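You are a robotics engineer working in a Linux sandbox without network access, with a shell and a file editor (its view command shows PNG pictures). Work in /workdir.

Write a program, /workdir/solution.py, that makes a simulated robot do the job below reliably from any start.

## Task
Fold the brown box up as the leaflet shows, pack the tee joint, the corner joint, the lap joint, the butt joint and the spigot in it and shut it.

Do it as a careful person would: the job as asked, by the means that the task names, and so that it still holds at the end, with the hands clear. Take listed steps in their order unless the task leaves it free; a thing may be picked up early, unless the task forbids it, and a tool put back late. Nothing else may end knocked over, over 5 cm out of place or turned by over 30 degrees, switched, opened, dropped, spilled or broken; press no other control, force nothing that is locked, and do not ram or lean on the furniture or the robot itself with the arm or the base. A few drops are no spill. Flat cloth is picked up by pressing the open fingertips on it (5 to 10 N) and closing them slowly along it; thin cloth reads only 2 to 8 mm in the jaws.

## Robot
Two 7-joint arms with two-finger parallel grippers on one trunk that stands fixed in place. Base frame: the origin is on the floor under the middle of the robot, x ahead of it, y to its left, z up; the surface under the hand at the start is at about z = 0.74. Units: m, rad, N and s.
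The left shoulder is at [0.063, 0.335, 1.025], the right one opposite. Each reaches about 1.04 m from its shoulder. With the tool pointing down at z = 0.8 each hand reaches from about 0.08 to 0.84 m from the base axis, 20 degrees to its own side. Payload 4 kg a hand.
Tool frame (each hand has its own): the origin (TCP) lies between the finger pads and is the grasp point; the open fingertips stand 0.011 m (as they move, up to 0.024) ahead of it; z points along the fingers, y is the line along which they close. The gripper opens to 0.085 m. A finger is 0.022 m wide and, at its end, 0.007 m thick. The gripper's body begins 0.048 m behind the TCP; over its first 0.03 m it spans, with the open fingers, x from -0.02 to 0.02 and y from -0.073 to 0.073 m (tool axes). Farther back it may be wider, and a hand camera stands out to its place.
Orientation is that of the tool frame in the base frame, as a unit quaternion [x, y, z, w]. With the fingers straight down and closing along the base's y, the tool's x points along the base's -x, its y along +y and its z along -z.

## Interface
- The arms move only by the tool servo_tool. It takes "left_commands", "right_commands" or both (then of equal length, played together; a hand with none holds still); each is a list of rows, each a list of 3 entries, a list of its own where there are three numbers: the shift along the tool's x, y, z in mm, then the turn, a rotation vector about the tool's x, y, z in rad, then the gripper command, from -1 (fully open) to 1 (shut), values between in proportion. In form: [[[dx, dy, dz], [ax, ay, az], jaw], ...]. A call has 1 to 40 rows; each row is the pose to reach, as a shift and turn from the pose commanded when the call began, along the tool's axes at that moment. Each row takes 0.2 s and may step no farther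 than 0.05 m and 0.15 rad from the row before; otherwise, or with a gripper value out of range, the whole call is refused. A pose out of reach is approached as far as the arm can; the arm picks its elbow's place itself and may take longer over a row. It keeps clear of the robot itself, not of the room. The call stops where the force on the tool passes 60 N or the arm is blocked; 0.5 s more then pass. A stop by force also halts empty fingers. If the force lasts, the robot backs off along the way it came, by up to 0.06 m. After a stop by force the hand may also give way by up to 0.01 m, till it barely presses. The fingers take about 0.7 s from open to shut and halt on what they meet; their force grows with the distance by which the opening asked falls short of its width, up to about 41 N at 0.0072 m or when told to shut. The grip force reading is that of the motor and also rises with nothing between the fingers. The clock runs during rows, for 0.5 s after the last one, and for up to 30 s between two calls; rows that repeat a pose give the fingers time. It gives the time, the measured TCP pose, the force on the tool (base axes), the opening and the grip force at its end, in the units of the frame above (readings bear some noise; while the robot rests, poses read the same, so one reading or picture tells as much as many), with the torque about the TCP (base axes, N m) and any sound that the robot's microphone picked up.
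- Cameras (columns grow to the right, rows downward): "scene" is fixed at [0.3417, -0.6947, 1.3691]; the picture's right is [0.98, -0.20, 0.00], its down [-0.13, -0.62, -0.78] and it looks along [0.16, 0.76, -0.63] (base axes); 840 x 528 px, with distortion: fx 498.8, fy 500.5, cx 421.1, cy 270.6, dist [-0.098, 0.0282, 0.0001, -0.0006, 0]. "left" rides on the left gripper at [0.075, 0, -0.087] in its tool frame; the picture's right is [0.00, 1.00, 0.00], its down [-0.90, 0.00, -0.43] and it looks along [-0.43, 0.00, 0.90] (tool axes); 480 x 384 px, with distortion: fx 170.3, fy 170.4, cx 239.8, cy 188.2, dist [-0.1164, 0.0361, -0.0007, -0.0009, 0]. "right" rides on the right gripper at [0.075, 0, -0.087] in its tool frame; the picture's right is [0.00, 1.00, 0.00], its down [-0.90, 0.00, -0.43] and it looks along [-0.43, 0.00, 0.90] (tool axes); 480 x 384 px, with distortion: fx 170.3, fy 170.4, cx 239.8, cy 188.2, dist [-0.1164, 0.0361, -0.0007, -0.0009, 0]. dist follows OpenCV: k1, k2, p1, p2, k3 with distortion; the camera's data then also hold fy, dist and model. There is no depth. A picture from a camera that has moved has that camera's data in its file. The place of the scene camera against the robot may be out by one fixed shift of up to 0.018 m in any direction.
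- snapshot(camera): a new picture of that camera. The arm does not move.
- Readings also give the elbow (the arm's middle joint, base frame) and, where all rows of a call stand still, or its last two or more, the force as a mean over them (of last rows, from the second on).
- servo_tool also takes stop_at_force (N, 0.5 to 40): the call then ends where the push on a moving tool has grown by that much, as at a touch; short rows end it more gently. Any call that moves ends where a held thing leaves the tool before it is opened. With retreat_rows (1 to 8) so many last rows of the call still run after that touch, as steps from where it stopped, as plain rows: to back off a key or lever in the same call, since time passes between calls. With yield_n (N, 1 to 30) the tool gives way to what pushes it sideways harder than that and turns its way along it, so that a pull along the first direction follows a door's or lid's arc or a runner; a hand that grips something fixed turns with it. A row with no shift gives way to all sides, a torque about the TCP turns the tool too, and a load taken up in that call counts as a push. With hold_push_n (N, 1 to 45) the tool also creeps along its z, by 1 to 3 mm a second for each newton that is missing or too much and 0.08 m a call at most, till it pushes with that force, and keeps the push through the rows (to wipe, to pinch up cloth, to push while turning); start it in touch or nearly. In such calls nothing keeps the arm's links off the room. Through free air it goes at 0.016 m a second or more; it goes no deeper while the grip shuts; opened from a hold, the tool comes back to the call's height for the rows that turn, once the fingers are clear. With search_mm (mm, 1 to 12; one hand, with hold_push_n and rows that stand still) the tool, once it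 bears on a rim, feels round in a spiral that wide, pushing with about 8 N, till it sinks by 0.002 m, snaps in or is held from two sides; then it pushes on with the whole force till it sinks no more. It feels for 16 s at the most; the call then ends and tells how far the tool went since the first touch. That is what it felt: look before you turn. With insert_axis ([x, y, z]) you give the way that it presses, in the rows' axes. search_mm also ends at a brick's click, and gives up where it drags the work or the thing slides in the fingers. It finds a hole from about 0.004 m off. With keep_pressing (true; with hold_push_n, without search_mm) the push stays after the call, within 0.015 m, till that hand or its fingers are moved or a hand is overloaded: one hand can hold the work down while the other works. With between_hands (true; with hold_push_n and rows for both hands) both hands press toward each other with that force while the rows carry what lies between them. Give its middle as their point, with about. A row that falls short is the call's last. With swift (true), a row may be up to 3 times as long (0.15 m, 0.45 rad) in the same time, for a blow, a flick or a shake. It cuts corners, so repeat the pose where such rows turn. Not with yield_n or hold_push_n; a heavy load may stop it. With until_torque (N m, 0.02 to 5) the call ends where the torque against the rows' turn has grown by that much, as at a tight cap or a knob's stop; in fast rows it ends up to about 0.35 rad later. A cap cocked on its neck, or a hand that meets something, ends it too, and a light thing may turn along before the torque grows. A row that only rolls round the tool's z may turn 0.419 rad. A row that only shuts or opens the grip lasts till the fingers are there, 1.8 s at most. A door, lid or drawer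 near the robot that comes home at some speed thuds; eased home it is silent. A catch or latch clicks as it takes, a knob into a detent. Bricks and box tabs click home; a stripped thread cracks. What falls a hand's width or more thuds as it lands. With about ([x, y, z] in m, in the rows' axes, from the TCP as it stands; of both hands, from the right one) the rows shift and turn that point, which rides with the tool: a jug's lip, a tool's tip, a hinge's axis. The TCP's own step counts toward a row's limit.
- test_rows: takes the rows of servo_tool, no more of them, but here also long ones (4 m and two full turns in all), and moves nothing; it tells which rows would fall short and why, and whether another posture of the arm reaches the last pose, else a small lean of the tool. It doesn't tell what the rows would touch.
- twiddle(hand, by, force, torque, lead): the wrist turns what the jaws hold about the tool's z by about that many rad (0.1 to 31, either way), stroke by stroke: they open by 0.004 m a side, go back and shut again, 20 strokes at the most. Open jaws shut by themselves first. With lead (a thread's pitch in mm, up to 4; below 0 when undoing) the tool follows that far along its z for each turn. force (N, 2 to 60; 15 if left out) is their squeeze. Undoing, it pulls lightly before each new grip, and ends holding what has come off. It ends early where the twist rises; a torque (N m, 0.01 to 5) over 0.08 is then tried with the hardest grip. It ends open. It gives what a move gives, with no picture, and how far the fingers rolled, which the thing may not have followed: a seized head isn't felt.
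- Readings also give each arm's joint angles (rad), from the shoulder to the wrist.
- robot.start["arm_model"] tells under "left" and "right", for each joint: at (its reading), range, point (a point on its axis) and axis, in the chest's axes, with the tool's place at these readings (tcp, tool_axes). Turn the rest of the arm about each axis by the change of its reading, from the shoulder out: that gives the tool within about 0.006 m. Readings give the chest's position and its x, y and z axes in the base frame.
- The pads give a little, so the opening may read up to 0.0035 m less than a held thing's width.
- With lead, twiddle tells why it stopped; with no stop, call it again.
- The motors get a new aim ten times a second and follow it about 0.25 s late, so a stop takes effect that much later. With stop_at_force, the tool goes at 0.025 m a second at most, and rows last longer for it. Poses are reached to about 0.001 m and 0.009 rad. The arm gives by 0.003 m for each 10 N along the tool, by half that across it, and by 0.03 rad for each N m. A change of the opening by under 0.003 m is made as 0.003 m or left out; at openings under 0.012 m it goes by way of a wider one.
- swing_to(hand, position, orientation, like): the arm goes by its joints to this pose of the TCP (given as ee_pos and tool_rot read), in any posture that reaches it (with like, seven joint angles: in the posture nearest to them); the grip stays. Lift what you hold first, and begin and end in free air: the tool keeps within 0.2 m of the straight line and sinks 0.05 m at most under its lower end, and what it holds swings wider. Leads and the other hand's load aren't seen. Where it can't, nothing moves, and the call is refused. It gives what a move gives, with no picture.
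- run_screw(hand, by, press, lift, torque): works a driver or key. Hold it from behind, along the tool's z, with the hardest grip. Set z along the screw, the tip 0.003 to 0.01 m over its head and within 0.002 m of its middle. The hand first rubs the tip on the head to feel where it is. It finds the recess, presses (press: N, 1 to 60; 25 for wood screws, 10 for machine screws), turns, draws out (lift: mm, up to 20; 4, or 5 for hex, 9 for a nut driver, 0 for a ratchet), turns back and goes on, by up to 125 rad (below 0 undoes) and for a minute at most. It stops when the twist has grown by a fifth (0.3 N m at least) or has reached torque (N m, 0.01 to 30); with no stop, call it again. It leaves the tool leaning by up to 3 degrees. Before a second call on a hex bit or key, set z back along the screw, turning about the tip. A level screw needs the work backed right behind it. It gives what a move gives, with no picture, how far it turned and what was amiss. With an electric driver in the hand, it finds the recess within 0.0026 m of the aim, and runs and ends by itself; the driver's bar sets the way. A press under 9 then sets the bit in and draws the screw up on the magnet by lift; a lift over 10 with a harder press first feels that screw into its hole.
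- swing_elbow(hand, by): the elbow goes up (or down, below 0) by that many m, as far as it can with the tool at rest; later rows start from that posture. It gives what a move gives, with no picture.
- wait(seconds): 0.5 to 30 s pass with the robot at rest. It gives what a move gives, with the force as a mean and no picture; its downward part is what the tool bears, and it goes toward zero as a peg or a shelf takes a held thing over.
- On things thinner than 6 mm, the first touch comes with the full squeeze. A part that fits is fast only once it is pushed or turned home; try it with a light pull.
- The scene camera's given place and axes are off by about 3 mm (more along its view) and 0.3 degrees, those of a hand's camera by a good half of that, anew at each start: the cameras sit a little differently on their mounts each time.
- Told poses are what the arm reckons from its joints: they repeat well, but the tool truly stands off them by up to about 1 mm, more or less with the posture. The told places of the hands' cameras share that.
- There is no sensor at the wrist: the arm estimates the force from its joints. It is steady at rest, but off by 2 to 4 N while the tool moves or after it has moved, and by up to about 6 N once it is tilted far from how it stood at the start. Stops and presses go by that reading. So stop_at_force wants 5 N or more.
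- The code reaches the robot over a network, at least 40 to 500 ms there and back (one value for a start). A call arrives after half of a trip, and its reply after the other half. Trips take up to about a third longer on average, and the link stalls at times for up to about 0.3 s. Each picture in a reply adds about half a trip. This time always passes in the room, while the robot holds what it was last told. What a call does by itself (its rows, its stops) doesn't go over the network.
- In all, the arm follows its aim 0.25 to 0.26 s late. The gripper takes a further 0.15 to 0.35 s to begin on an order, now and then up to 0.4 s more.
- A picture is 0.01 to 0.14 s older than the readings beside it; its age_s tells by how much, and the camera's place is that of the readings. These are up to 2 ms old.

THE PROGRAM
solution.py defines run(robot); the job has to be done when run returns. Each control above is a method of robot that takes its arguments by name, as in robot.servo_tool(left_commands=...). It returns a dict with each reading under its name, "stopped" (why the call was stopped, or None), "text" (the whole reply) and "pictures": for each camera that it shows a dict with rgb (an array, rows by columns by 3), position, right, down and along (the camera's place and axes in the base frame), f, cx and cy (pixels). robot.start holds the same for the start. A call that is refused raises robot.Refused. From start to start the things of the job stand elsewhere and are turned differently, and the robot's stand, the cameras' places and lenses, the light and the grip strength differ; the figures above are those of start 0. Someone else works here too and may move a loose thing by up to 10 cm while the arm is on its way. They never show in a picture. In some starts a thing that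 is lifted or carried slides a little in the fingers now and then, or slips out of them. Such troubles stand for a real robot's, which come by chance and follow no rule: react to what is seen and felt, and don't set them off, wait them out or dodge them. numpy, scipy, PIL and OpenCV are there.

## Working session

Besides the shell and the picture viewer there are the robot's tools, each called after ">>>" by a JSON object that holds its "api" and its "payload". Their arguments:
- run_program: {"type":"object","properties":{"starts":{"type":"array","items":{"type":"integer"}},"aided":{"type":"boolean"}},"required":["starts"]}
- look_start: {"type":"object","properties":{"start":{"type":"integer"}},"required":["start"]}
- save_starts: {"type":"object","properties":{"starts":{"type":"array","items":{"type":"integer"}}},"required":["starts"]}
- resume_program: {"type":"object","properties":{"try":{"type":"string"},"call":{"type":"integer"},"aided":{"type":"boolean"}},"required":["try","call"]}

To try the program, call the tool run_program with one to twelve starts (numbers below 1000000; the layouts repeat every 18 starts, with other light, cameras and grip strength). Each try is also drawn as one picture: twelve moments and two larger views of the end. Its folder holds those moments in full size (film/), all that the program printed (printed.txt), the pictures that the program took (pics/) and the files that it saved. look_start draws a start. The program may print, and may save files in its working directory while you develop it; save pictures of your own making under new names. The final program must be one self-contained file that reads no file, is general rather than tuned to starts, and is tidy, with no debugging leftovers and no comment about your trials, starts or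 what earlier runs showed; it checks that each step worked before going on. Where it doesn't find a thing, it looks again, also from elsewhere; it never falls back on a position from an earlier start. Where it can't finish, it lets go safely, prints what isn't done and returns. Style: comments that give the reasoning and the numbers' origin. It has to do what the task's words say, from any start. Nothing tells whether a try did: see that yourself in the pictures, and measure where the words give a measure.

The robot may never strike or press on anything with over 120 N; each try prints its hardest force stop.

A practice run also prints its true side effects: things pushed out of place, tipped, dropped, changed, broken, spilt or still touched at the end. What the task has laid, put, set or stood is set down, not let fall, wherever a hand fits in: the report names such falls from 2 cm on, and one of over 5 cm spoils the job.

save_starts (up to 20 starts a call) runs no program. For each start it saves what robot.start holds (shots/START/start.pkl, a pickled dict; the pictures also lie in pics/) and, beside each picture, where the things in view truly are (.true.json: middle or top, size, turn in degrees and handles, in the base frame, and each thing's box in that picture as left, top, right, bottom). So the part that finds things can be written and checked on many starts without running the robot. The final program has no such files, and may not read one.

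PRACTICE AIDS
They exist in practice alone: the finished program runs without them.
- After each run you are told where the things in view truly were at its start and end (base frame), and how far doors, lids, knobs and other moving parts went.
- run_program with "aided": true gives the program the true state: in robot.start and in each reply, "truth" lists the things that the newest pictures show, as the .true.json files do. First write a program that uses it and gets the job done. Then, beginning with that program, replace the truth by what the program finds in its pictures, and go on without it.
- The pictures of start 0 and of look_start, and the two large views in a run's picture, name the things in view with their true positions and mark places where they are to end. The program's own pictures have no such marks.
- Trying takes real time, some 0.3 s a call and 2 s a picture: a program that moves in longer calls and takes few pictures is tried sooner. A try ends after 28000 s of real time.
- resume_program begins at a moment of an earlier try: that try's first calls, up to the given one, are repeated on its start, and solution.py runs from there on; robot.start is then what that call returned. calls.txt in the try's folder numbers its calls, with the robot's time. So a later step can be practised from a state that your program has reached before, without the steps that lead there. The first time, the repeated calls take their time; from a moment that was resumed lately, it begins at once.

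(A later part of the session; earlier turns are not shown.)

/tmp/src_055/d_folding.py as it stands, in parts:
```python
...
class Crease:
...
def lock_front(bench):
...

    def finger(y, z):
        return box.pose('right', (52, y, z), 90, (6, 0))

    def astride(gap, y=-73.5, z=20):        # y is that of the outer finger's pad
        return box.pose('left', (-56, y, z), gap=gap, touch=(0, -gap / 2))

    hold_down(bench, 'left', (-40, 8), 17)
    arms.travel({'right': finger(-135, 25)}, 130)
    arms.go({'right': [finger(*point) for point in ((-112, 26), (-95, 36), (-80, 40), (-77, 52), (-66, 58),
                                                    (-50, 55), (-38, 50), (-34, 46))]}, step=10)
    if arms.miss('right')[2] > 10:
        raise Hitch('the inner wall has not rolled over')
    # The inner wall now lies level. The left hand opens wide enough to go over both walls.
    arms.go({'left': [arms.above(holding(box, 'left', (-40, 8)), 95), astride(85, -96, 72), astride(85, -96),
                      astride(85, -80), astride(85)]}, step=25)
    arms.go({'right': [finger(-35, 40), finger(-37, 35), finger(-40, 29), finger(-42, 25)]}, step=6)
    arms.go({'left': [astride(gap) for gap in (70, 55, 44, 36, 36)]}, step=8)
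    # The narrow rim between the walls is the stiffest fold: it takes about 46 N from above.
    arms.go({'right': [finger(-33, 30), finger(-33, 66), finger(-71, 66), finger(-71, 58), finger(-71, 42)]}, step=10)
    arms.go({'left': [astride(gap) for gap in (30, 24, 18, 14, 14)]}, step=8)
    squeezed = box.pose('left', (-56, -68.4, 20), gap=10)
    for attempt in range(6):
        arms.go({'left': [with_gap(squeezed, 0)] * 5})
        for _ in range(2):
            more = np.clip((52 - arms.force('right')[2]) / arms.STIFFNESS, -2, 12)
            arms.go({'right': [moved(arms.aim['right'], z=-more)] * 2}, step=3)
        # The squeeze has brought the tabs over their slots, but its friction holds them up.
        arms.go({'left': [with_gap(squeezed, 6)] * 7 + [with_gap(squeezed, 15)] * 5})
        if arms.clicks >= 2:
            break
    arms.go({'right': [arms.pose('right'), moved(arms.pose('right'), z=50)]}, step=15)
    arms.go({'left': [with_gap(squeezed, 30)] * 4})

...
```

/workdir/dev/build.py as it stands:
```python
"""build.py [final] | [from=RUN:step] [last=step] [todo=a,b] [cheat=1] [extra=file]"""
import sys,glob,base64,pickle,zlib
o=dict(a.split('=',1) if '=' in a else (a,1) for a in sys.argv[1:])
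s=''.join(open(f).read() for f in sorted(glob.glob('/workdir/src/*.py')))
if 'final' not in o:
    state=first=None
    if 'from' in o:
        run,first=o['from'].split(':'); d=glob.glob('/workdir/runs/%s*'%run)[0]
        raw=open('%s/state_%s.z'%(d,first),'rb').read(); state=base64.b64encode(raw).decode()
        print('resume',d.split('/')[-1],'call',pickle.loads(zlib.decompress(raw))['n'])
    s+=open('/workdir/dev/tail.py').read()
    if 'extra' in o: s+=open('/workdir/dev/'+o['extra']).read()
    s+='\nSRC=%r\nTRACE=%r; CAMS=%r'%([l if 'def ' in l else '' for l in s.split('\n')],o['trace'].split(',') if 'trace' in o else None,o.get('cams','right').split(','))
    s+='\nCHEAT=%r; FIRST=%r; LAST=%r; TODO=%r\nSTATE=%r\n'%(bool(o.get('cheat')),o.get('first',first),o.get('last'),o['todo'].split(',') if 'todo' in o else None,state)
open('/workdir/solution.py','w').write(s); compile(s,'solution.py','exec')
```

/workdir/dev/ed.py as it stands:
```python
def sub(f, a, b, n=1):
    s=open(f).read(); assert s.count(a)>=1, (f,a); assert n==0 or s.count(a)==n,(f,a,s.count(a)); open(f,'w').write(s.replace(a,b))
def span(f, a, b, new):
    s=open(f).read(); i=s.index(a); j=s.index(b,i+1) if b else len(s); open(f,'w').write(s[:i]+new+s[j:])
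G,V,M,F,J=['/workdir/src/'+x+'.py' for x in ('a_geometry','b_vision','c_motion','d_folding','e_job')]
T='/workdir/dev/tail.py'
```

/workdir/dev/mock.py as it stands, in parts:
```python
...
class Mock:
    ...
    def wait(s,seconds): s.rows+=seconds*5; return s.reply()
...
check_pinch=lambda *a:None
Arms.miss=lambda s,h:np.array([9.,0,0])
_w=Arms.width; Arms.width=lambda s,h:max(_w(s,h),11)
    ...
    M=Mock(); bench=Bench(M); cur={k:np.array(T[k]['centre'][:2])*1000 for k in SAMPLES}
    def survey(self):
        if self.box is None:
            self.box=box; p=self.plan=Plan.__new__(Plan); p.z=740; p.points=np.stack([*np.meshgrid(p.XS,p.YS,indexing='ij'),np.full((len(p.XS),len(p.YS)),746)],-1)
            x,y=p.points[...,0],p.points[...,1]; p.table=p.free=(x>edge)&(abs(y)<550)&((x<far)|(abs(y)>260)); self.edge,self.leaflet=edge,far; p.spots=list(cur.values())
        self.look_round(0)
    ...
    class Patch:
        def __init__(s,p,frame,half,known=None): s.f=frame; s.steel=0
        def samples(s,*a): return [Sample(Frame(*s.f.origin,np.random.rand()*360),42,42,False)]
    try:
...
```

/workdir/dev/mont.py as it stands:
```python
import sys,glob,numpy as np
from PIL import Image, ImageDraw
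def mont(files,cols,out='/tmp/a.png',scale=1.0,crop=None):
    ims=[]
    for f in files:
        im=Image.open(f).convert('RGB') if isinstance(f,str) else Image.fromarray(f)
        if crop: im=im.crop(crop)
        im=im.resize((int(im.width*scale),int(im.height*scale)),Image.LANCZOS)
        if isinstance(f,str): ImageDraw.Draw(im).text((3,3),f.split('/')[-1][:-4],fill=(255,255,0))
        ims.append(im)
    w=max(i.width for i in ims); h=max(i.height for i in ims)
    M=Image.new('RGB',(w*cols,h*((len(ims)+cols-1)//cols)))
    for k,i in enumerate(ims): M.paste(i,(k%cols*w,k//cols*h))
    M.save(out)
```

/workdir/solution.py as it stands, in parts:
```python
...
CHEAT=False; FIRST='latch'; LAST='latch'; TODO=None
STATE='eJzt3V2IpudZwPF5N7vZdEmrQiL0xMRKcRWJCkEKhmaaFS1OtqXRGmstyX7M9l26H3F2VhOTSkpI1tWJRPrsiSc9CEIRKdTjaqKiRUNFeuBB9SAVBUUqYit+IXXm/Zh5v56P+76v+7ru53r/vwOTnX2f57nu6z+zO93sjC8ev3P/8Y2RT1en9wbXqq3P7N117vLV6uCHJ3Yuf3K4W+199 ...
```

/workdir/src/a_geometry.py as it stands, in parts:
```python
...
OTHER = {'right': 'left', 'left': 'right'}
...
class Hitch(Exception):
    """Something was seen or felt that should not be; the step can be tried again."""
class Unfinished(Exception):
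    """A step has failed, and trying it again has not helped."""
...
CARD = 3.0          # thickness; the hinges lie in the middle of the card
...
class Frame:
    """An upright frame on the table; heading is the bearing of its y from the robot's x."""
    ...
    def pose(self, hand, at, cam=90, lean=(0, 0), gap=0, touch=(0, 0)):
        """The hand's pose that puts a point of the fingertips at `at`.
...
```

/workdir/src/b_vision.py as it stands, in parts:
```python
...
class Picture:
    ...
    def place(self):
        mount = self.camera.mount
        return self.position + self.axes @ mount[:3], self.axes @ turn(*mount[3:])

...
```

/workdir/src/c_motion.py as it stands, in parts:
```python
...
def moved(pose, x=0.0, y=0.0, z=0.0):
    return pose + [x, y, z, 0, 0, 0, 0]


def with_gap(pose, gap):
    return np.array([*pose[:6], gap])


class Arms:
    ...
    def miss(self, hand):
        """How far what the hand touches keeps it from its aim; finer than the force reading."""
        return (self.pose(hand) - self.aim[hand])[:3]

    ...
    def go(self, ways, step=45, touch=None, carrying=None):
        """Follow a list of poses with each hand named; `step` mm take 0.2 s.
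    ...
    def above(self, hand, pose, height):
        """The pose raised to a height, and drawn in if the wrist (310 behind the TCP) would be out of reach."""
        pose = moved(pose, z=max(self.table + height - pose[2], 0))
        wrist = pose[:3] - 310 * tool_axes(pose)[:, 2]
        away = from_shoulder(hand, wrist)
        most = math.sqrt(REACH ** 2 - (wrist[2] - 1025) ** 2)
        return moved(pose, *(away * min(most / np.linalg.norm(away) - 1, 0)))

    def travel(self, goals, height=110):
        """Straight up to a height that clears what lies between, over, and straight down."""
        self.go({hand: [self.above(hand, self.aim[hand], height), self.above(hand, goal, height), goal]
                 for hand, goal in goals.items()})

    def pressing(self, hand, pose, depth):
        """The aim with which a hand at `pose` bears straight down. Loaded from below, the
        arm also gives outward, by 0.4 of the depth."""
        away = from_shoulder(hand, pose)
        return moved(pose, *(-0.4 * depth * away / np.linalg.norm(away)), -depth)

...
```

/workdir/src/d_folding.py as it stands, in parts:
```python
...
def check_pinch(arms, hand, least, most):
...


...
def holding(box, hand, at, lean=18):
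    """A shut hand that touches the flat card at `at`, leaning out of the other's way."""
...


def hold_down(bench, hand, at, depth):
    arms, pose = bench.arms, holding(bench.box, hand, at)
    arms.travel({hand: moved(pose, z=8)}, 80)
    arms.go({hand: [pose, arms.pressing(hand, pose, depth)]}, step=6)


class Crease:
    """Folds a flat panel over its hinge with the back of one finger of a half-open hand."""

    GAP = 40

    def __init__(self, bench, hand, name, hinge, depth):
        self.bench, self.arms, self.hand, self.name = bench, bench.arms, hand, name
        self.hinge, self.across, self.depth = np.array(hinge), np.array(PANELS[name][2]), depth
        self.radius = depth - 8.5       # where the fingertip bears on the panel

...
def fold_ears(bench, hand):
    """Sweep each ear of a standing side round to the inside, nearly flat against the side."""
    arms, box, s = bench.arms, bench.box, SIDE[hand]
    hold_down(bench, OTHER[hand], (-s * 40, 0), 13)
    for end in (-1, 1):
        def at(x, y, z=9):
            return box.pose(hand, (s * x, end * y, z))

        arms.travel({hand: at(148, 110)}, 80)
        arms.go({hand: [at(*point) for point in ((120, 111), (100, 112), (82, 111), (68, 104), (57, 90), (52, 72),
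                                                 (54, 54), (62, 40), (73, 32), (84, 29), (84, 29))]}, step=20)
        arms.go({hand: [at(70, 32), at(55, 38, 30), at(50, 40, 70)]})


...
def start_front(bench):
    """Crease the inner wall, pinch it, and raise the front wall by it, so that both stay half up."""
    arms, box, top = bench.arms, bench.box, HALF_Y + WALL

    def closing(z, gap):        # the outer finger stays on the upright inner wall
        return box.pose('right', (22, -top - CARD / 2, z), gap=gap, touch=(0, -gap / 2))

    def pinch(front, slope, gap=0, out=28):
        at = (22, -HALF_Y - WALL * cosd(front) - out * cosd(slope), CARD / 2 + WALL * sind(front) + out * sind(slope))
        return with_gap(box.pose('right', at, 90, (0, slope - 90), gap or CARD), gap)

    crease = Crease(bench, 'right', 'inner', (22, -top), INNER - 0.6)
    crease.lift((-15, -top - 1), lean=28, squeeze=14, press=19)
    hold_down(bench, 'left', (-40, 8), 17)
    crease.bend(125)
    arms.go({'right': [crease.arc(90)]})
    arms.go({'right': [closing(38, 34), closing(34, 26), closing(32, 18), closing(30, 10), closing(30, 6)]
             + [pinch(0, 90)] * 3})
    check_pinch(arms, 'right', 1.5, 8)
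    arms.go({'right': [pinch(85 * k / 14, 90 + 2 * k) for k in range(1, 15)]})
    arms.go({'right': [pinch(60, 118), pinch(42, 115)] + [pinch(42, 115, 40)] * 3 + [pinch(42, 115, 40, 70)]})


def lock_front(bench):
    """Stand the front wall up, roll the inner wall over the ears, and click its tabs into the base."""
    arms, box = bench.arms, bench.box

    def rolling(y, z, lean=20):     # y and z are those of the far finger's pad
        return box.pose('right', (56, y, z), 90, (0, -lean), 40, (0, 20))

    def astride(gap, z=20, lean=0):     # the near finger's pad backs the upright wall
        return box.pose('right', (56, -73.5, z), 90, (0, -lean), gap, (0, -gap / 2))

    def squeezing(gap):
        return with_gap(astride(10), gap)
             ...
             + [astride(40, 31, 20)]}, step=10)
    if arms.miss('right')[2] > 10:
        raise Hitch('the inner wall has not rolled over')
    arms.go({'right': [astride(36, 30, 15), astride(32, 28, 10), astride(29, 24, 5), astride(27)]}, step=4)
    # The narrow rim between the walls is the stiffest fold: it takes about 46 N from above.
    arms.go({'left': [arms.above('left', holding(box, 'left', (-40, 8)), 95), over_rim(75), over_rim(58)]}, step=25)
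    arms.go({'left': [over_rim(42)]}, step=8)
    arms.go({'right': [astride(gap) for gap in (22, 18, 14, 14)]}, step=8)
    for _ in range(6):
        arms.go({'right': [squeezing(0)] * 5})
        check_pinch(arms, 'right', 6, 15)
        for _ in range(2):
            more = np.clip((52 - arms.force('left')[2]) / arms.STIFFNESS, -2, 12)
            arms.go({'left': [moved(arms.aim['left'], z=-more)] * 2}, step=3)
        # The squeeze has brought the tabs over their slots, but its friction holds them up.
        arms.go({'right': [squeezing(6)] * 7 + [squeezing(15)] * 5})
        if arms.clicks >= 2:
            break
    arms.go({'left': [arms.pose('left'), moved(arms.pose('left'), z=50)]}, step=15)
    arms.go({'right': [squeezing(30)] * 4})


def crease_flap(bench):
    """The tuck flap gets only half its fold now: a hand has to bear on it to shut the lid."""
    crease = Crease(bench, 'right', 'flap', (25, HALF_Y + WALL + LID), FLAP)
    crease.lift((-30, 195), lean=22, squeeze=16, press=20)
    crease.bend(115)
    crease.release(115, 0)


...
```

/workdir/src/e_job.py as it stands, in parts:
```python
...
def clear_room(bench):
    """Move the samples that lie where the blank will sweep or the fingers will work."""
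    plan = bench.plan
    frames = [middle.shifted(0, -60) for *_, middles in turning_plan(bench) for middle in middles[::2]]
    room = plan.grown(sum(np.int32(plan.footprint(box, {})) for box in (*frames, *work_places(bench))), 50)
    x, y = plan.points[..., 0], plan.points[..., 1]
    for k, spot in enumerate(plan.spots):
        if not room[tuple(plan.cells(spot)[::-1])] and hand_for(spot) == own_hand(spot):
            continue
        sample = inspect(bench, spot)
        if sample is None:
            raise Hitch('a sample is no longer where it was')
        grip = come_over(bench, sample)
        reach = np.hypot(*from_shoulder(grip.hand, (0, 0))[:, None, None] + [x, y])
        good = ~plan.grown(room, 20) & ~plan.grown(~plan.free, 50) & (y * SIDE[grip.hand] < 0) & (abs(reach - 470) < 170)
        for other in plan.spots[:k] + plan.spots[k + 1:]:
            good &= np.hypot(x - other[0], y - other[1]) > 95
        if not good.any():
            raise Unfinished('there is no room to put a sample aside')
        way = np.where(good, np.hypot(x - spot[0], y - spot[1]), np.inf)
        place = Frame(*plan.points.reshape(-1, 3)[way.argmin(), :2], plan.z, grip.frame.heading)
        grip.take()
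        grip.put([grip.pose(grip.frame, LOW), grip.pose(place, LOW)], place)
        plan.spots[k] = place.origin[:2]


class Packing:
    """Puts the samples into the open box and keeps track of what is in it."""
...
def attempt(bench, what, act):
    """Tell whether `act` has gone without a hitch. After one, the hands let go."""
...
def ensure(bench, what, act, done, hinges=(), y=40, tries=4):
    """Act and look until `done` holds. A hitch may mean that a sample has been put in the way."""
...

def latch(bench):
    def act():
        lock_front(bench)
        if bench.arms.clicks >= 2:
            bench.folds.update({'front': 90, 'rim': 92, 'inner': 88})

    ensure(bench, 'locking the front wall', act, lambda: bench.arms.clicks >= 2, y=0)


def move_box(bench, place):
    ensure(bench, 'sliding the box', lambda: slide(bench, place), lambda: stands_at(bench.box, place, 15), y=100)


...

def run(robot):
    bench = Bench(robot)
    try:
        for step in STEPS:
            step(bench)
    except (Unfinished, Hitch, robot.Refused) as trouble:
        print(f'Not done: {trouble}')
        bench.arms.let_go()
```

View /tmp/a.png

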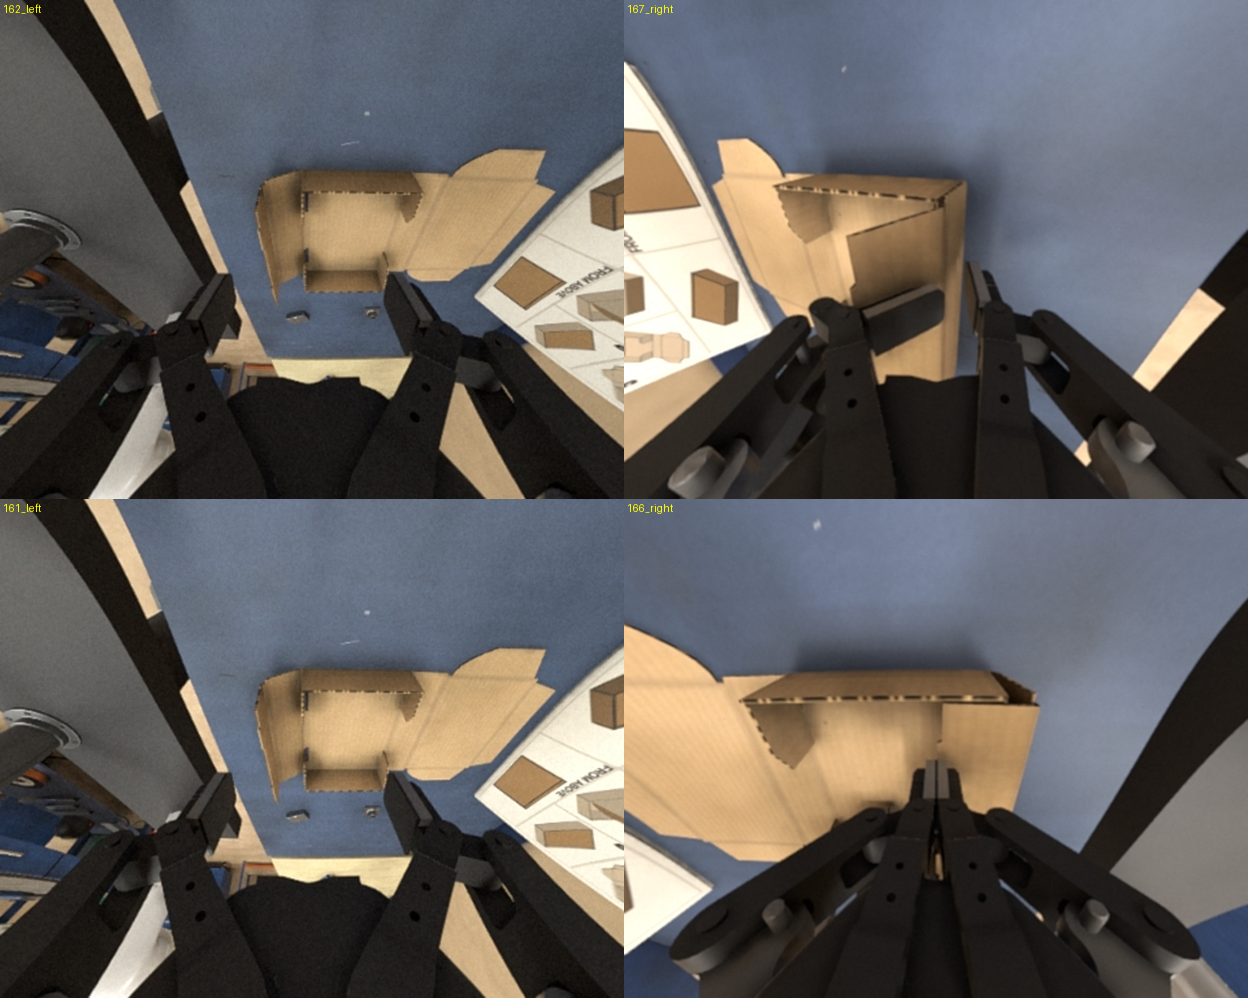

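```bash
cd /workdir; python3 - <<'E'
exec(open('/workdir/dev/ed.py').read())
old=open('/tmp/src_055/d_folding.py').read(); old=old[old.index('def lock_front'):old.index('def crease_flap')]
span(F,'def lock_front','def crease_flap',old.replace('for attempt in','for _ in'))
span(F,"    arms.travel({'right': finger(-135","    arms.go({'right': [finger(-35, 40)","""    arms.travel({'right': finger(-165, 5)}, 130)
    arms.go({'right': [finger(*point) for point in ((-128, 5), (-112, 22), (-95, 34), (-79, 40))]}, step=10)
    # Once its crease has relaxed, a finger on the level inner wall keeps the front wall up
    # without pushing the box along, and the left hand is free.
    arms.wait(8)
    arms.go({'right': [finger(*point) for point in ((-77, 52), (-66, 58), (-54, 54), (-44, 50))]}, step=10)
    if arms.miss('right')[2] > 6:
        raise Hitch('the inner wall has not rolled over')
    arms.go({'left': [arms.above('left', holding(box, 'left', (-40, 8)), 95), astride(85, -89, 72), astride(85, -89),
                      astride(85, -80), astride(85)]}, step=25)
    if np.linalg.norm(arms.miss('left')) > 5:
        raise Hitch('the left hand has not got astride the walls')
""")
sub(F,"[finger(-35, 40), finger(-37, 35),","[finger(-38, 45), finger(-36, 40), finger(-37, 35),")
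sub(F,"""        arms.go({'left': [with_gap(squeezed, 0)] * 5})
""","""        arms.go({'left': [with_gap(squeezed, 0)] * 5})
        check_pinch(arms, 'left', 6, 16)
""")
sub(F,"with the back of one finger of a half-open hand","with the pad of the outer finger of a half-open hand")
sub('/workdir/dev/mock.py',"Frame(*s.f.origin,np.random.rand()*360)","Frame(*s.f.origin,hash(int(s.f.origin[0]))*37%360)")
sub('/workdir/dev/mock.py',"def survey(self):","def survey(self,**k):")
sub('/workdir/dev/mock.py',"Arms.miss=lambda s,h:np.array([9.,0,0])","Arms.miss=lambda s,h:np.array([4.5,0,0])")
E
python3 dev/mock.py 2>&1 | cut -c1-200 | head -5; python3 dev/build.py from=056_start117:latch last=latch trace=lock_front cams=right
```

```text
0 edge 281 far 804 moves 0 parked 2 t 560 192 {('lift', 'close'): 77, ('hold_down', 'close'): 82}
1 edge 331 far 841 moves 0 parked 4 t 628 218 {('lift', 'close'): 77, ('hold_down', 'close'): 82}
2 edge 211 far 718 moves 0 parked 2 t 570 192 {('lift', 'close'): 78}
3 edge 385 far 840 moves 0 parked 2 t 589 203 {('lift', 'close'): 77, ('hold_down', 'close'): 81}
4 edge 291 far 766 moves 0 parked 1 t 543 184 {('lift', 'close'): 77, ('hold_down', 'close'): 82}
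resume 056_start117 call 129
```

>>> {"api": "resume_program", "payload": {"try": "056_start117", "call": 129, "aided": true}}

```text
start 117: the program ran to its end; ended at 828 s after 296 calls; force stops 0; side effects: none; picture: runs/059_start117/film.png
truly, at the start (base frame, m): brown box middle [0.379, 0.058, 0.741], turned -81.0 degrees; tee joint middle [0.424, 0.241, 0.75], turned 169.0 degrees; brown box inside top [0.381, 0.058, 0.743], turned -81.0 degrees; corner joint middle [0.381, 0.438, 0.75], turned -117.0 degrees; lap joint middle [0.348, 0.322, 0.748], turned -30.0 degrees; butt joint middle [0.28, -0.177, 0.747], turned -64.0 degrees; spigot middle [0.539, -0.2, 0.75], turned -90.0 degrees; brown box right back ear middle [0.493, -0.051, 0.741], turned to 0.0 degrees (shut 90.0, open 0.0); brown box right side middle [0.398, -0.066, 0.741], turned to 0.0 degrees (shut 90.0, open 0.0); brown box left lid wing middle [0.549, 0.201, 0.741], turned to 0.0 degrees (shut 90.0, open 0.0); brown box left back ear middle [0.454, 0.197, 0.741], turned to 0.0 degrees (shut 90.0, open 0.0); brown box right lid wing middle [0.584, -0.027, 0.741], turned to 0.0 degrees (shut 90.0, open 0.0); brown box back wall middle [0.474, 0.073, 0.741], turned to -0.0 degrees (shut 90.0, open 0.0); brown box right front ear middle [0.302, -0.081, 0.741], turned to -0.0 degrees (shut 90.0, open 0.0); brown box lid middle [0.563, 0.086, 0.741], turned to -0.0 degrees (shut 90.0, open 0.0); brown box left side middle [0.36, 0.182, 0.741], turned to 0.0 degrees (shut 90.0, open 0.0)
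truly, at the end (base frame, m): brown box middle [0.51, 0.058, 0.742], turned -45.0 degrees; tee joint middle [0.437, 0.289, 0.75], turned 166.0 degrees; brown box inside top [0.511, 0.059, 0.743], turned -45.0 degrees; corner joint middle [0.381, 0.438, 0.75], turned -117.0 degrees; lap joint middle [0.348, 0.322, 0.748], turned -30.0 degrees; butt joint middle [0.359, -0.283, 0.747], turned -65.0 degrees; spigot middle [0.54, -0.264, 0.75], turned -90.0 degrees; brown box left front ear middle [0.397, 0.055, 0.768], turned to 62.7 degrees (shut 90.0, open 0.0); brown box inner wall middle [0.418, -0.035, 0.781], turned to 51.1 degrees (shut 90.0, open 0.0); brown box left side middle [0.436, 0.132, 0.765], turned to 83.0 degrees (shut 90.0, open 0.0); brown box wall top middle [0.425, -0.028, 0.758], turned to 1.3 degrees (shut 90.0, open 0.0); brown box left back ear middle [0.504, 0.162, 0.769], turned to 87.3 degrees (shut 90.0, open 0.0); brown box front wall middle [0.444, -0.009, 0.749], turned to 18.1 degrees (shut 90.0, open 0.0); brown box right front ear middle [0.513, -0.042, 0.766], turned to 88.3 degrees (shut 90.0, open 0.0); brown box right side middle [0.582, -0.014, 0.766], turned to 89.7 degrees (shut 90.0, open 0.0); brown box right back ear middle [0.611, 0.054, 0.766], turned to 90.8 degrees (shut 90.0, open 0.0)
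truly, parts that move: brown box right back ear turns from 90 (shut) to 0 (open) degrees: 0 at the start, 0 to 92.1 on the way, 90.8 at the end; brown box right side turns from 90 (shut) to 0 (open) degrees: 0 at the start, 0 to 91.9 on the way, 89.7 at the end; brown box left lid wing turns from 90 (shut) to 0 (open) degrees: 0 at the start, 0 to 0.1 on the way, 0.1 at the end; brown box left back ear turns from 90 (shut) to 0 (open) degrees: 0 at the start, 0 to 88.2 on the way, 87.3 at the end; brown box right lid wing turns from 90 (shut) to 0 (open) degrees: 0 at the start, 0 to 0 on the way, 0 at the end; brown box back wall turns from 90 (shut) to 0 (open) degrees: -0 at the start, -0.6 to 0.3 on the way, -0 at the end; brown box right front ear turns from 90 (shut) to 0 (open) degrees: -0 at the start, -0 to 150.7 on the way, 88.3 at the end; brown box lid turns from 90 (shut) to 0 (open) degrees: -0 at the start, -0 to -0 on the way, -0 at the end
While locking the front wall: the inner wall has not rolled over
While locking the front wall: the inner wall has not rolled over
While locking the front wall: the inner wall has not rolled over
While locking the front wall: the left hand reads 3 mm, not 6 to 16
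While making room: a sample is no longer where it was
While making room: a sample is no longer where it was
While making room: a sample is no longer where it was
While making room: a sample is no longer where it was
While making room: a sample is no longer where it was
While making room: a sample is no longer where it was
Not done: the samples could not be moved aside
```

```bash
cd /workdir; cut -c1-170 runs/059*/log.txt | head -32
```

```text
== latch 129 real 0
 133 lock_front:12 r m[ 1 -9 -1] F[  2 -15  -2] w0.0 l m[ 3  9 16] F[ 4  7 26] w0.0 [453   1   2]  front=83 inner=41
 136 lock_front:16 r m[  1 -20   8] F[  4 -34  21] w0.0 l m[ 2 13 16] F[ 3 12 23] w0.0 [460   3   5]  front=92 rim=4 inner=19 rfe=115 lfe=115
While locking the front wall: the inner wall has not rolled over
look 143 t=317 [460.7   2.5] 5.5  n 328 28 | err [ 0.7 -0.5] -0.5  front=50 inner=51 rs=91 rbe=92 rfe=89 ls=91 lbe=88 lfe=88
survey 155 [460.8   2.3 739.8] 5.5 edge 240.0 leaflet 757.5 [349. 326.] [ 358. -286.] [383. 439.] [439. 289.] [ 541. -262.]
look 159 t=340 [460.5   2.4] 5.5  n 325 23 | err [ 0.5 -0.6] -0.5  front=50 inner=51 rs=91 rbe=92 rfe=89 ls=91 lbe=88 lfe=88
survey 171 [461.    2.3 739.8] 5.5 edge 240.0 leaflet 757.5 [349. 326.] [ 358. -286.] [382. 439.] [439. 289.] [ 541. -262.]
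 175 lock_front:12 r m[ 0 -8 -1] F[  3 -16  -3] w0.0 l m[ 4  8 16] F[ 2  7 27] w0.0 [464   4   8]  front=83 inner=40
 178 lock_front:16 r m[  1 -21   7] F[  5 -37  22] w0.0 l m[ 3 12 16] F[ 3 11 23] w0.0 [469   6  11]  front=92 rim=3 inner=20 rfe=114 lfe=114
While locking the front wall: the inner wall has not rolled over
look 185 t=392 [470.3   5.6] 10.6  n 292 27 | err [ 0.3 -0.4] -0.4  front=51 inner=50 rs=91 rbe=92 rfe=89 ls=91 lbe=88 lfe=88
survey 197 [470.8   5.5 739.8] 10.6 edge 240.0 leaflet 757.5 [349. 326.] [ 358. -285.] [382. 438.] [439. 289.] [ 541. -261.]
look 201 t=416 [470.2   5.8] 10.6  n 294 24 | err [ 0.2 -0.2] -0.4  front=51 inner=50 rs=91 rbe=92 rfe=89 ls=91 lbe=88 lfe=88
survey 213 [482.7   7.7 739.8] 10.6 edge 240.0 leaflet 757.5 [349. 326.] [ 358. -285.] [382. 439.] [439. 289.] [ 542. -262.]
 217 lock_front:12 r m[  3 -10  -4] F[  5 -17  -4] w0.0 l m[ 6  9 16] F[ 2  5 27] w0.0 [476   6  14]  front=91 inner=36 rfe=104 lfe=104
 220 lock_front:16 r m[  1 -26   7] F[  3 -39  22] w0.0 l m[ 5 13 16] F[ 4 11 23] w0.0 [483   6  17]  front=92 rim=14 inner=18 rfe=151 lfe=151
While locking the front wall: the inner wall has not rolled over
look 227 t=468 [483.6   6.2] 16.8  n 314 25 | err [0.6 0.2] -0.2  front=52 inner=50 rs=90 rbe=92 rfe=89 ls=90 lbe=88 lfe=88
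survey 239 [483.8   5.9 739.8] 16.8 edge 240.0 leaflet 757.5 [349. 326.] [ 357. -286.] [382. 438.] [439. 289.] [ 541. -261.]
look 243 t=491 [483.6   5.9] 16.8  n 313 25 | err [ 0.6 -0.1] -0.2  front=52 inner=50 rs=90 rbe=92 rfe=89 ls=90 lbe=88 lfe=88
survey 255 [484.1   6.1 739.8] 16.9 edge 240.0 leaflet 757.5 [349. 326.] [ 357. -286.] [382. 439.] [439. 289.] [ 541. -262.]
look 259 t=515 [483.4   5.8] 16.8  n 317 24 | err [ 0.4 -0.2] -0.2  front=52 inner=50 rs=90 rbe=92 rfe=89 ls=90 lbe=88 lfe=88
survey 271 [483.9   6.  739.8] 16.9 edge 240.0 leaflet 757.5 [349. 326.] [ 358. -286.] [383. 439.] [439. 289.] [ 541. -262.]
 275 lock_front:12 r m[  0 -13  -4] F[  2 -23  -3] w0.0 l m[ 6  6 17] F[ 3  6 27] w0.0 [483   6  17]  front=84 inner=42
 278 lock_front:16 r m[  1 -36   4] F[ -6 -48  19] w0.0 l m[ 5  7 16] F[ 2  6 26] w0.0 [483   7  18]  front=91 rim=2 inner=24 rfe=109 lfe=109
 280 lock_front:19 r m[0 1 0] F[ 2  1 -2] w0.0 l m[0 0 0] F[ 1 -1  0] w85.2 [502  79  61]  front=32 inner=51
 282 lock_front:23 r m[0 1 1] F[3 0 2] w0.0 l m[1 0 0] F[ 1 -1  0] w85.2 [503  80  61]  front=17 rim=2 inner=69
 284 lock_front:24 r m[0 0 0] F[2 0 1] w0.0 l m[1 0 0] F[ 1  2 -2] w36.4 [503  80  61]  front=17 rim=2 inner=69
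 286 lock_front:26 r m[-1  0 -1] F[ 1  0 -1] w0.0 l m[1 0 0] F[ 0  2 -1] w36.4 [505  83  63]  front=29 inner=51 lfe=84
 288 lock_front:27 r m[-1  0  0] F[ 1 -1  0] w0.0 l m[1 0 0] F[0 2 0] w13.2 [498  65  53]  front=26 rim=2 inner=52 lfe=78
 290 lock_front:30 r m[-1  0  0] F[ 1 -2 -1] w0.0 l m[0 1 1] F[-1  2  2] w8.8 [501  58  48]  front=23 rim=3 inner=63 lfe=75
```

```bash
cd /workdir; python3 - <<'E'
exec(open('/workdir/dev/ed.py').read())
span(F,'def hold_down','class Crease','''def holding_base(box):
    """The knuckles bulge 63 mm out along the closing line. Turned this way, they let the front wall by."""
    return box.pose('left', (-32, 20, CARD), 0, (-15, 10), 0, (-7, 11))


def hold_down(arms, hand, pose, depth):
    arms.travel({hand: moved(pose, z=8)}, 80)
    arms.go({hand: [pose, arms.pressing(hand, pose, depth)]}, step=6)


''')
sub(F,"hold_down(bench, OTHER[hand], (-s * 40, 0), 13)","hold_down(arms, OTHER[hand], holding(box, OTHER[hand], (-s * 40, 0)), 13)")
sub(F,"hold_down(bench, 'left', (-40, 8), 17)","hold_down(arms, 'left', holding_base(box), 17)",2)
sub(F,"arms.above('left', holding(box, 'left', (-40, 8)), 95), astride(85, -89, 72)","arms.above('left', holding_base(box), 100), astride(85, -89, 80)")
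sub(F,"""        if arms.clicks >= 2:
            break
""","""        if arms.clicks >= clicks + 2:
            bench.folds.update(front=90, rim=90, inner=90)
            break
""")
sub(F,"""into the base.\"\"\"
    arms, box = bench.arms, bench.box
""","""into the base.\"\"\"
    arms, box, clicks = bench.arms, bench.box, bench.arms.clicks
""")
span(J,'def latch','def move_box','''def latch(bench):
    """Unless its tabs hold it, the front wall springs back to under 60 degrees."""
    bench.folds['inner'] = 60
    ensure(bench, 'locking the front wall', lambda: lock_front(bench), lambda: bench.folds['front'] > 75, ['front'], y=0)
    bench.folds.update(front=90, rim=90, inner=90)


''')
sub(J,'''        if sample is None:
            raise Hitch('a sample is no longer where it was')
''','''        if sample is None:
            missed = True
            continue
''')
sub(J,'''    x, y = plan.points[..., 0], plan.points[..., 1]
''','''    x, y, missed = plan.points[..., 0], plan.points[..., 1], False
''')
sub(J,'''        plan.spots[k] = place.origin[:2]
''','''        plan.spots[k] = place.origin[:2]
    if missed:
        raise Hitch('a sample is no longer where it was')
''')
sub(J,'''    for _ in range(6):
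        bench.survey()
        if attempt(bench, 'making room', lambda: clear_room(bench)):
            return
    raise Unfinished('the samples could not be moved aside')
''','''    """What is still left after some rounds is no sample, or hardly in the way."""
    for _ in range(4):
        bench.survey()
        if attempt(bench, 'making room', lambda: clear_room(bench)):
            return
''')
sub(T,"def run(robot):\n","def run(robot):\n    if STATE and not CHEAT: globals()['ensure'].__defaults__ = ((), 40, 1); globals()['make_room'] = lambda b: None\n")
E
python3 dev/build.py from=056_start117:fold_front last=latch trace=lock_front,start_front cams=right
```

```text
resume 056_start117 call 114
```

>>> {"api": "resume_program", "payload": {"try": "056_start117", "call": 114, "aided": true}}

```text
start 117: the program ran to its end; ended at 345 s after 54 calls; force stops 0; side effects: none; picture: runs/060_start117/film.png
truly, at the start (base frame, m): brown box middle [0.379, 0.058, 0.741], turned -81.0 degrees; tee joint middle [0.424, 0.241, 0.75], turned 169.0 degrees; brown box inside top [0.381, 0.058, 0.743], turned -81.0 degrees; corner joint middle [0.381, 0.438, 0.75], turned -117.0 degrees; lap joint middle [0.348, 0.322, 0.748], turned -30.0 degrees; butt joint middle [0.28, -0.177, 0.747], turned -64.0 degrees; spigot middle [0.539, -0.2, 0.75], turned -90.0 degrees; brown box right back ear middle [0.493, -0.051, 0.741], turned to 0.0 degrees (shut 90.0, open 0.0); brown box right side middle [0.398, -0.066, 0.741], turned to 0.0 degrees (shut 90.0, open 0.0); brown box left lid wing middle [0.549, 0.201, 0.741], turned to 0.0 degrees (shut 90.0, open 0.0); brown box left back ear middle [0.454, 0.197, 0.741], turned to 0.0 degrees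 (shut 90.0, open 0.0); brown box right lid wing middle [0.584, -0.027, 0.741], turned to 0.0 degrees (shut 90.0, open 0.0); brown box back wall middle [0.474, 0.073, 0.741], turned to -0.0 degrees (shut 90.0, open 0.0); brown box right front ear middle [0.302, -0.081, 0.741], turned to -0.0 degrees (shut 90.0, open 0.0); brown box lid middle [0.563, 0.086, 0.741], turned to -0.0 degrees (shut 90.0, open 0.0); brown box left side middle [0.36, 0.182, 0.741], turned to 0.0 degrees (shut 90.0, open 0.0)
truly, at the end (base frame, m): brown box middle [0.458, -0.002, 0.742], turned -86.0 degrees; tee joint middle [0.437, 0.289, 0.75], turned 166.0 degrees; brown box inside top [0.459, -0.001, 0.743], turned -86.0 degrees; corner joint middle [0.381, 0.438, 0.75], turned -117.0 degrees; lap joint middle [0.348, 0.322, 0.748], turned -30.0 degrees; butt joint middle [0.359, -0.283, 0.747], turned -65.0 degrees; spigot middle [0.54, -0.264, 0.75], turned -90.0 degrees; brown box right side middle [0.464, -0.102, 0.766], turned to 91.4 degrees (shut 90.0, open 0.0); brown box left side middle [0.451, 0.099, 0.766], turned to 91.4 degrees (shut 90.0, open 0.0); brown box left back ear middle [0.522, 0.077, 0.765], turned to 88.0 degrees (shut 90.0, open 0.0); brown box right back ear middle [0.53, -0.071, 0.765], turned to 91.8 degrees (shut 90.0, open 0.0); brown box wall top middle [0.389, -0.006, 0.79], turned to 79.5 degrees (shut 90.0, open 0.0); brown box inner wall middle [0.393, -0.006, 0.767], turned to 99.5 degrees (shut 90.0, open 0.0); brown box front wall middle [0.386, -0.006, 0.766], turned to 89.5 degrees (shut 90.0, open 0.0); brown box back wall middle [0.553, 0.005, 0.742], turned to -0.0 degrees (shut 90.0, open 0.0); brown box left lid wing middle [0.639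, 0.126, 0.742], turned to 0.0 degrees (shut 90.0, open 0.0)
truly, parts that move: brown box right back ear turns from 90 (shut) to 0 (open) degrees: 0 at the start, -62.3 to 172 on the way, 91.8 at the end; brown box right side turns from 90 (shut) to 0 (open) degrees: 0 at the start, -0.1 to 155.7 on the way, 91.4 at the end; brown box left lid wing turns from 90 (shut) to 0 (open) degrees: 0 at the start, 0 to 0 on the way, 0 at the end; brown box left back ear turns from 90 (shut) to 0 (open) degrees: 0 at the start, -58.6 to 171.7 on the way, 88 at the end; brown box right lid wing turns from 90 (shut) to 0 (open) degrees: 0 at the start, 0 to 0 on the way, 0 at the end; brown box back wall turns from 90 (shut) to 0 (open) degrees: -0 at the start, -0.2 to 0.2 on the way, -0 at the end; brown box right front ear turns from 90 (shut) to 0 (open) degrees: -0 at the start, -62.3 to 172 on the way, 89.6 at the end; brown box lid turns from 90 (shut) to 0 (open) degrees: -0 at the start, -0 to -0 on the way, -0 at the end
  STOP 150 stopped in row 5 (left hand): the held thing left the tool; the commanded pose is now the measured one
```

```bash
cd /workdir; cut -c1-150 runs/060*/log.txt | head -36
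```

```text
== fold_front 114 real 0
 122 start_front:15 r m[0 0 1] F[ 0  0 -3] w40.4 l m[ 4  5 15] F[ 3  1 24] w0.0 [449   0   0]  front=5 rim=6 inner=88
 124 start_front:16 r m[-1 -2  4] F[ 1 -3  6] w4.4 l m[ 4  5 15] F[ 3  1 24] w0.0 [449   0   0]  rim=3 inner=95
 126 start_front:19 r m[-1 -3  3] F[ 0 -5  5] w5.6 l m[ 4  5 15] F[ 3  1 24] w0.0 [449   0   0]  front=72 rim=3 inner=56
 128 start_front:20 r m[-1  1  1] F[ 2  1 -2] w40.0 l m[ 4  5 15] F[ 3  1 25] w0.0 [449   0   0]  front=34 inner=57
look 133 t=289 [450.3  -0.8] 0.1 front=33 inner=56 n 419 0 | err [ 1.3 -0.8] 0.1  front=34 inner=57 rs=92 rbe=92 rfe=89 ls=92 lbe=88 lfe=88
== latch 133 real 41
 137 lock_front:12 r m[ 1 -6 -1] F[  0 -10  -4] w0.0 l m[ 5  5 15] F[ 2  1 24] w0.0 [450   0   0]  front=91 inner=57 rfe=95 lfe=95
 140 lock_front:16 r m[  0 -15   5] F[  4 -26  15] w0.0 l m[ 5  9 15] F[ 3  6 21] w0.0 [456  -2   3]  front=92 rim=51 inner=50 rfe=131 lfe=131
 142 lock_front:19 r m[-2  2  3] F[ 1 -1  1] w0.0 l m[1 0 0] F[ 1  0 -1] w84.8 [457  -2   4]  front=89 rim=35 inner=74
 144 lock_front:23 r m[-2  6  5] F[0 3 6] w0.0 l m[1 0 0] F[ 1  0 -1] w84.8 [457  -2   4]  front=88 rim=42 inner=110
 146 lock_front:24 r m[-1  5  4] F[1 3 3] w0.0 l m[1 1 0] F[ 1  1 -1] w36.4 [457  -4   2]  front=88 rim=42 inner=111
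 148 lock_front:26 r m[-1  1  8] F[ 6 -3 15] w0.0 l m[1 1 0] F[0 3 0] w37.2 [456  -4   2]  front=90 rim=41 inner=102
  STOP 150 stopped in row 5 (left hand): the held thing left the tool; the commanded pose is now the measured one
 151 lock_front:27 r m[-1  1  8] F[ 2 -4 14] w0.0 l m[ 0  2 -1] F[ 2  5 -4] w14.0 [455  -2   3]  front=91 rim=46 inner=125
 153 lock_front:30 r m[-2  0  6] F[ 2 -4 12] w0.0 l m[ 0  2 -1] F[ 3  5 -1] w10.4 [455  -2   3]  front=91 rim=56 inner=123
 155 lock_front:34 r m[-2  0 18] F[ 6 -9 36] w0.0 l m[ 0  1 -1] F[ 3  5 -1] w10.0 [455  -2   3]  front=91 rim=59 inner=120
 157 lock_front:34 r m[-2  0 25] F[  7 -13  51] w0.0 l m[ 0  1 -1] F[ 3  5 -1] w10.0 [455  -2   3]  front=90 rim=61 inner=118
  HEARD 159 click, click
 159 lock_front:36 r m[-2  1 24] F[  7 -11  48] w0.0 l m[ 0  1 -1] F[ 1  0 -2] w15.2 [455  -2   3]  front=91 rim=80 inner=99
 161 lock_front:40 r m[0 1 0] F[ 1  1 -3] w0.0 l m[ 0  2 -1] F[ 1  0 -2] w15.2 [458  -2   4]  front=90 rim=80 inner=100
 163 lock_front:41 r m[0 0 0] F[ 1  1 -3] w0.0 l m[ 0  2 -1] F[ 1  0 -2] w30.4 [458  -2   4]  front=90 rim=80 inner=100
look 168 t=345 [458.9  -2.1] 3.6 front=87 n 420 0 | err [ 0.9 -0.1] -0.4  front=90 rim=80 inner=100 rs=91 rbe=92 rfe=90 ls=91 lbe=88 lfe=90
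real 99
```

```bash
cd /workdir; python3 - <<'E'
exec(open('/workdir/dev/ed.py').read())
sub(F,"(-95, 34), (-79, 40))]","(-95, 34), (-84, 40))]")
sub(F,"((-77, 52), (-66, 58), (-54, 54), (-44, 50))","((-84, 50), (-80, 59), (-70, 63), (-58, 61), (-44, 55))")
sub(F,"[finger(-38, 45), finger(-36, 40), finger(-37, 35), finger(-40, 29), finger(-42, 25)]","[finger(*point) for point in ((-37, 48), (-35, 40), (-37, 35), (-40, 29), (-42, 25))]")
sub(F,"""        check_pinch(arms, 'left', 6, 16)
""","""        check_pinch(arms, 'left', 6, 16)
        caught = arms.clicks >= clicks + 2      # then this round only seats the tabs
""")
sub(F,"        if arms.clicks >= clicks + 2:\n","        if caught:\n")
E
python3 dev/build.py from=056_start115:fold_all_ears last=latch trace=lock_front,fold_ears cams=right
```

```text
resume 056_start115 call 89
```

>>> {"api": "resume_program", "payload": {"try": "056_start115", "call": 89, "aided": true}}

```text
start 115: the program ran to its end; ended at 335 s after 56 calls; force stops 0; side effects: none; picture: runs/061_start115/film.png
truly, at the start (base frame, m): brown box middle [0.562, -0.051, 0.741], turned 76.0 degrees; tee joint middle [0.687, 0.141, 0.75], turned 90.0 degrees; brown box inside top [0.56, -0.051, 0.743], turned 76.0 degrees; corner joint middle [0.577, 0.23, 0.75], turned -91.0 degrees; lap joint middle [0.727, 0.284, 0.748], turned -115.0 degrees; butt joint middle [0.575, -0.299, 0.747], turned 91.0 degrees; spigot middle [0.704, -0.315, 0.75], turned -10.0 degrees; brown box left side middle [0.532, -0.173, 0.741], turned to 0.0 degrees (shut 90.0, open 0.0); brown box left back ear middle [0.439, -0.15, 0.741], turned to 0.0 degrees (shut 90.0, open 0.0); brown box left front ear middle [0.626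, -0.197, 0.741], turned to -0.0 degrees (shut 90.0, open 0.0); brown box back wall middle [0.469, -0.028, 0.741], turned to -0.0 degrees (shut 90.0, open 0.0); brown box left lid wing middle [0.351, -0.117, 0.741], turned to 0.0 degrees (shut 90.0, open 0.0); brown box front wall middle [0.655, -0.074, 0.741], turned to -0.0 degrees (shut 90.0, open 0.0); brown box wall top middle [0.682, -0.081, 0.741], turned to 0.0 degrees (shut 90.0, open 0.0); brown box right back ear middle [0.5, 0.093, 0.741], turned to 0.0 degrees (shut 90.0, open 0.0); brown box right lid wing middle [0.406, 0.106, 0.741], turned to 0.0 degrees (shut 90.0, open 0.0)
truly, at the end (base frame, m): brown box middle [0.486, 0.003, 0.742], turned -90.0 degrees; tee joint middle [0.68, 0.365, 0.75], turned 90.0 degrees; brown box inside top [0.487, 0.003, 0.743], turned -90.0 degrees; corner joint middle [0.597, 0.312, 0.75], turned -91.0 degrees; lap joint middle [0.727, 0.284, 0.748], turned -115.0 degrees; butt joint middle [0.575, -0.299, 0.747], turned 91.0 degrees; spigot middle [0.704, -0.315, 0.75], turned -10.0 degrees; brown box left side middle [0.485, 0.104, 0.766], turned to 92.1 degrees (shut 90.0, open 0.0); brown box left front ear middle [0.418, 0.075, 0.764], turned to 92.1 degrees (shut 90.0, open 0.0); brown box right side middle [0.486, -0.097, 0.766], turned to 91.9 degrees (shut 90.0, open 0.0); brown box right front ear middle [0.418, -0.068, 0.765], turned to 90.6 degrees (shut 90.0, open 0.0); brown box left back ear middle [0.553, 0.077, 0.764], turned to 90.9 degrees (shut 90.0, open 0.0); brown box right back ear middle [0.554, -0.07, 0.765], turned to 90.9 degrees (shut 90.0, open 0.0); brown box front wall middle [0.39, 0.003, 0.742], turned to -0.0 degrees (shut 90.0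, open 0.0); brown box wall top middle [0.362, 0.003, 0.741], turned to -1.5 degrees (shut 90.0, open 0.0); brown box inner wall middle [0.336, 0.003, 0.741], turned to 1.9 degrees (shut 90.0, open 0.0)
truly, parts that move: brown box left side turns from 90 (shut) to 0 (open) degrees: 0 at the start, -0.1 to 156.5 on the way, 92.1 at the end; brown box left back ear turns from 90 (shut) to 0 (open) degrees: 0 at the start, -64.7 to 172 on the way, 90.9 at the end; brown box left front ear turns from 90 (shut) to 0 (open) degrees: -0 at the start, -64.7 to 172 on the way, 92.1 at the end; brown box back wall turns from 90 (shut) to 0 (open) degrees: -0 at the start, -0.2 to 0.2 on the way, 0 at the end; brown box left lid wing turns from 90 (shut) to 0 (open) degrees: 0 at the start, 0 to 0.1 on the way, 0.1 at the end; brown box front wall turns from 90 (shut) to 0 (open) degrees: -0 at the start, -5.6 to 0.1 on the way, -0 at the end; brown box wall top turns from 90 (shut) to 0 (open) degrees: 0 at the start, -3.1 to 2.6 on the way, -1.5 at the end; brown box right back ear turns from 90 (shut) to 0 (open) degrees: 0 at the start, -61.1 to 172 on the way, 90.9 at the end
  STOP 130 stopped in row 3 (right hand): the held thing left the tool; the commanded pose is now the measured one
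While raising the front wall: the right hand reads 0 mm, not 1.5 to 8
Not done: raising the front wall has not worked
```

```bash
cd /workdir; cut -c1-150 runs/061*/log.txt | head -46; sed -n 100,108p runs/056_start115/calls.txt
```

```text
== fold_all_ears 89 real 0
 93 fold_ears:9 r m[-3  4 12] F[ 2 -2 19] w0.0 l m[ 0 -1  0] F[3 2 0] w0.0 [492   0   0]  rbe=-33 rfe=-33 ls=86 lbe=-36 lfe=172
 95 fold_ears:11 r m[-3  4 12] F[ 2 -2 19] w0.0 l m[ 0  0 -1] F[ 0  1 -1] w0.0 [492   0   0]  rbe=-33 rfe=-33 ls=85
 98 fold_ears:9 r m[-3  4 12] F[ 2 -2 19] w0.0 l m[0 0 0] F[2 3 0] w0.0 [492   0   0]  rbe=-33 rfe=-33 ls=85 lbe=172
 100 fold_ears:11 r m[-3  4 12] F[ 2 -2 19] w0.0 l m[ 0  0 -1] F[ 1  3 -2] w0.0 [492   0   0]  rbe=-33 rfe=-33 ls=85
look 105 t=256 [493.8  -0.7] 0.0 left front ear=83 left back ear=91 n 286 2 | err [ 1.8 -0.7] 0.0  rs=92 rbe=-33 rfe=-33 ls=85 lbe=91 lfe=91
 109 fold_ears:9 r m[-1 -1  0] F[-2 -2  0] w0.0 l m[ 4  3 13] F[ 1  1 20] w0.0 [492   0   0]  rs=86 rbe=-33 rfe=172 ls=85
 111 fold_ears:11 r m[-1  0  0] F[-1 -1 -1] w0.0 l m[ 4  3 13] F[ 1  2 20] w0.0 [492   0   0]  rs=85 ls=85
 114 fold_ears:9 r m[0 0 1] F[ 0 -3 -1] w0.0 l m[ 4  3 13] F[ 1  1 20] w0.0 [492   0   0]  rs=86 rbe=172 ls=85
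 116 fold_ears:11 r m[ 0  0 -1] F[-2 -4  1] w0.0 l m[ 4  3 13] F[ 1  1 20] w0.0 [492   0   0]  rs=86 ls=85
look 121 t=281 [493.9  -0.5] 0.0 right front ear=85 right back ear=91 n 280 0 | err [ 1.9 -0.5] 0.0  rs=86 rbe=91 rfe=91 ls=85 lbe=91 lfe=91
look 127 t=290 [493.7  -0.5] 0.0  n 332 0 | err [ 1.7 -0.5] 0.0  rs=92 rbe=91 rfe=91 ls=92 lbe=91 lfe=91
== fold_front 127 real 58
  STOP 130 stopped in row 3 (right hand): the held thing left the tool; the commanded pose is now the measured one
While raising the front wall: the right hand reads 0 mm, not 1.5 to 8
  aim off left [ 2.4 -0.7 -2.1  0.2  0.2  0.1  0. ]
look 143 t=329 [487.1   3.2] -0.1 front=-2 inner=6 n 338 0 | err [1.1 0.2] -0.1  inner=2 rs=92 rbe=91 rfe=91 ls=92 lbe=91 lfe=92
Not done: raising the front wall has not worked 
real 93
100 257.1 s snapshot
101 257.4 s snapshot
102 260.4 s servo_tool
103 262.1 s servo_tool
104 264.3 s servo_tool
105 266.7 s servo_tool
106 270.6 s servo_tool
107 274.9 s servo_tool
108 276.9 s servo_tool
```

```bash
cd /workdir; ls runs/056_start115/film; python3 -c "
import sys,glob; sys.path.insert(0,'dev')
from mont import mont
F=[f for f in sorted(glob.glob('runs/056_start115/film/*.png')) if 230<int(f.split('_')[-1][:-5])<330]
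mont(F,2,scale=0.8)"
```

```text
00_0s.png
01_23s.png
02_48s.png
03_72s.png
04_101s.png
05_135s.png
06_161s.png
07_212s.png
08_264s.png
09_330s.png
10_389s.png
11_474s.png
```

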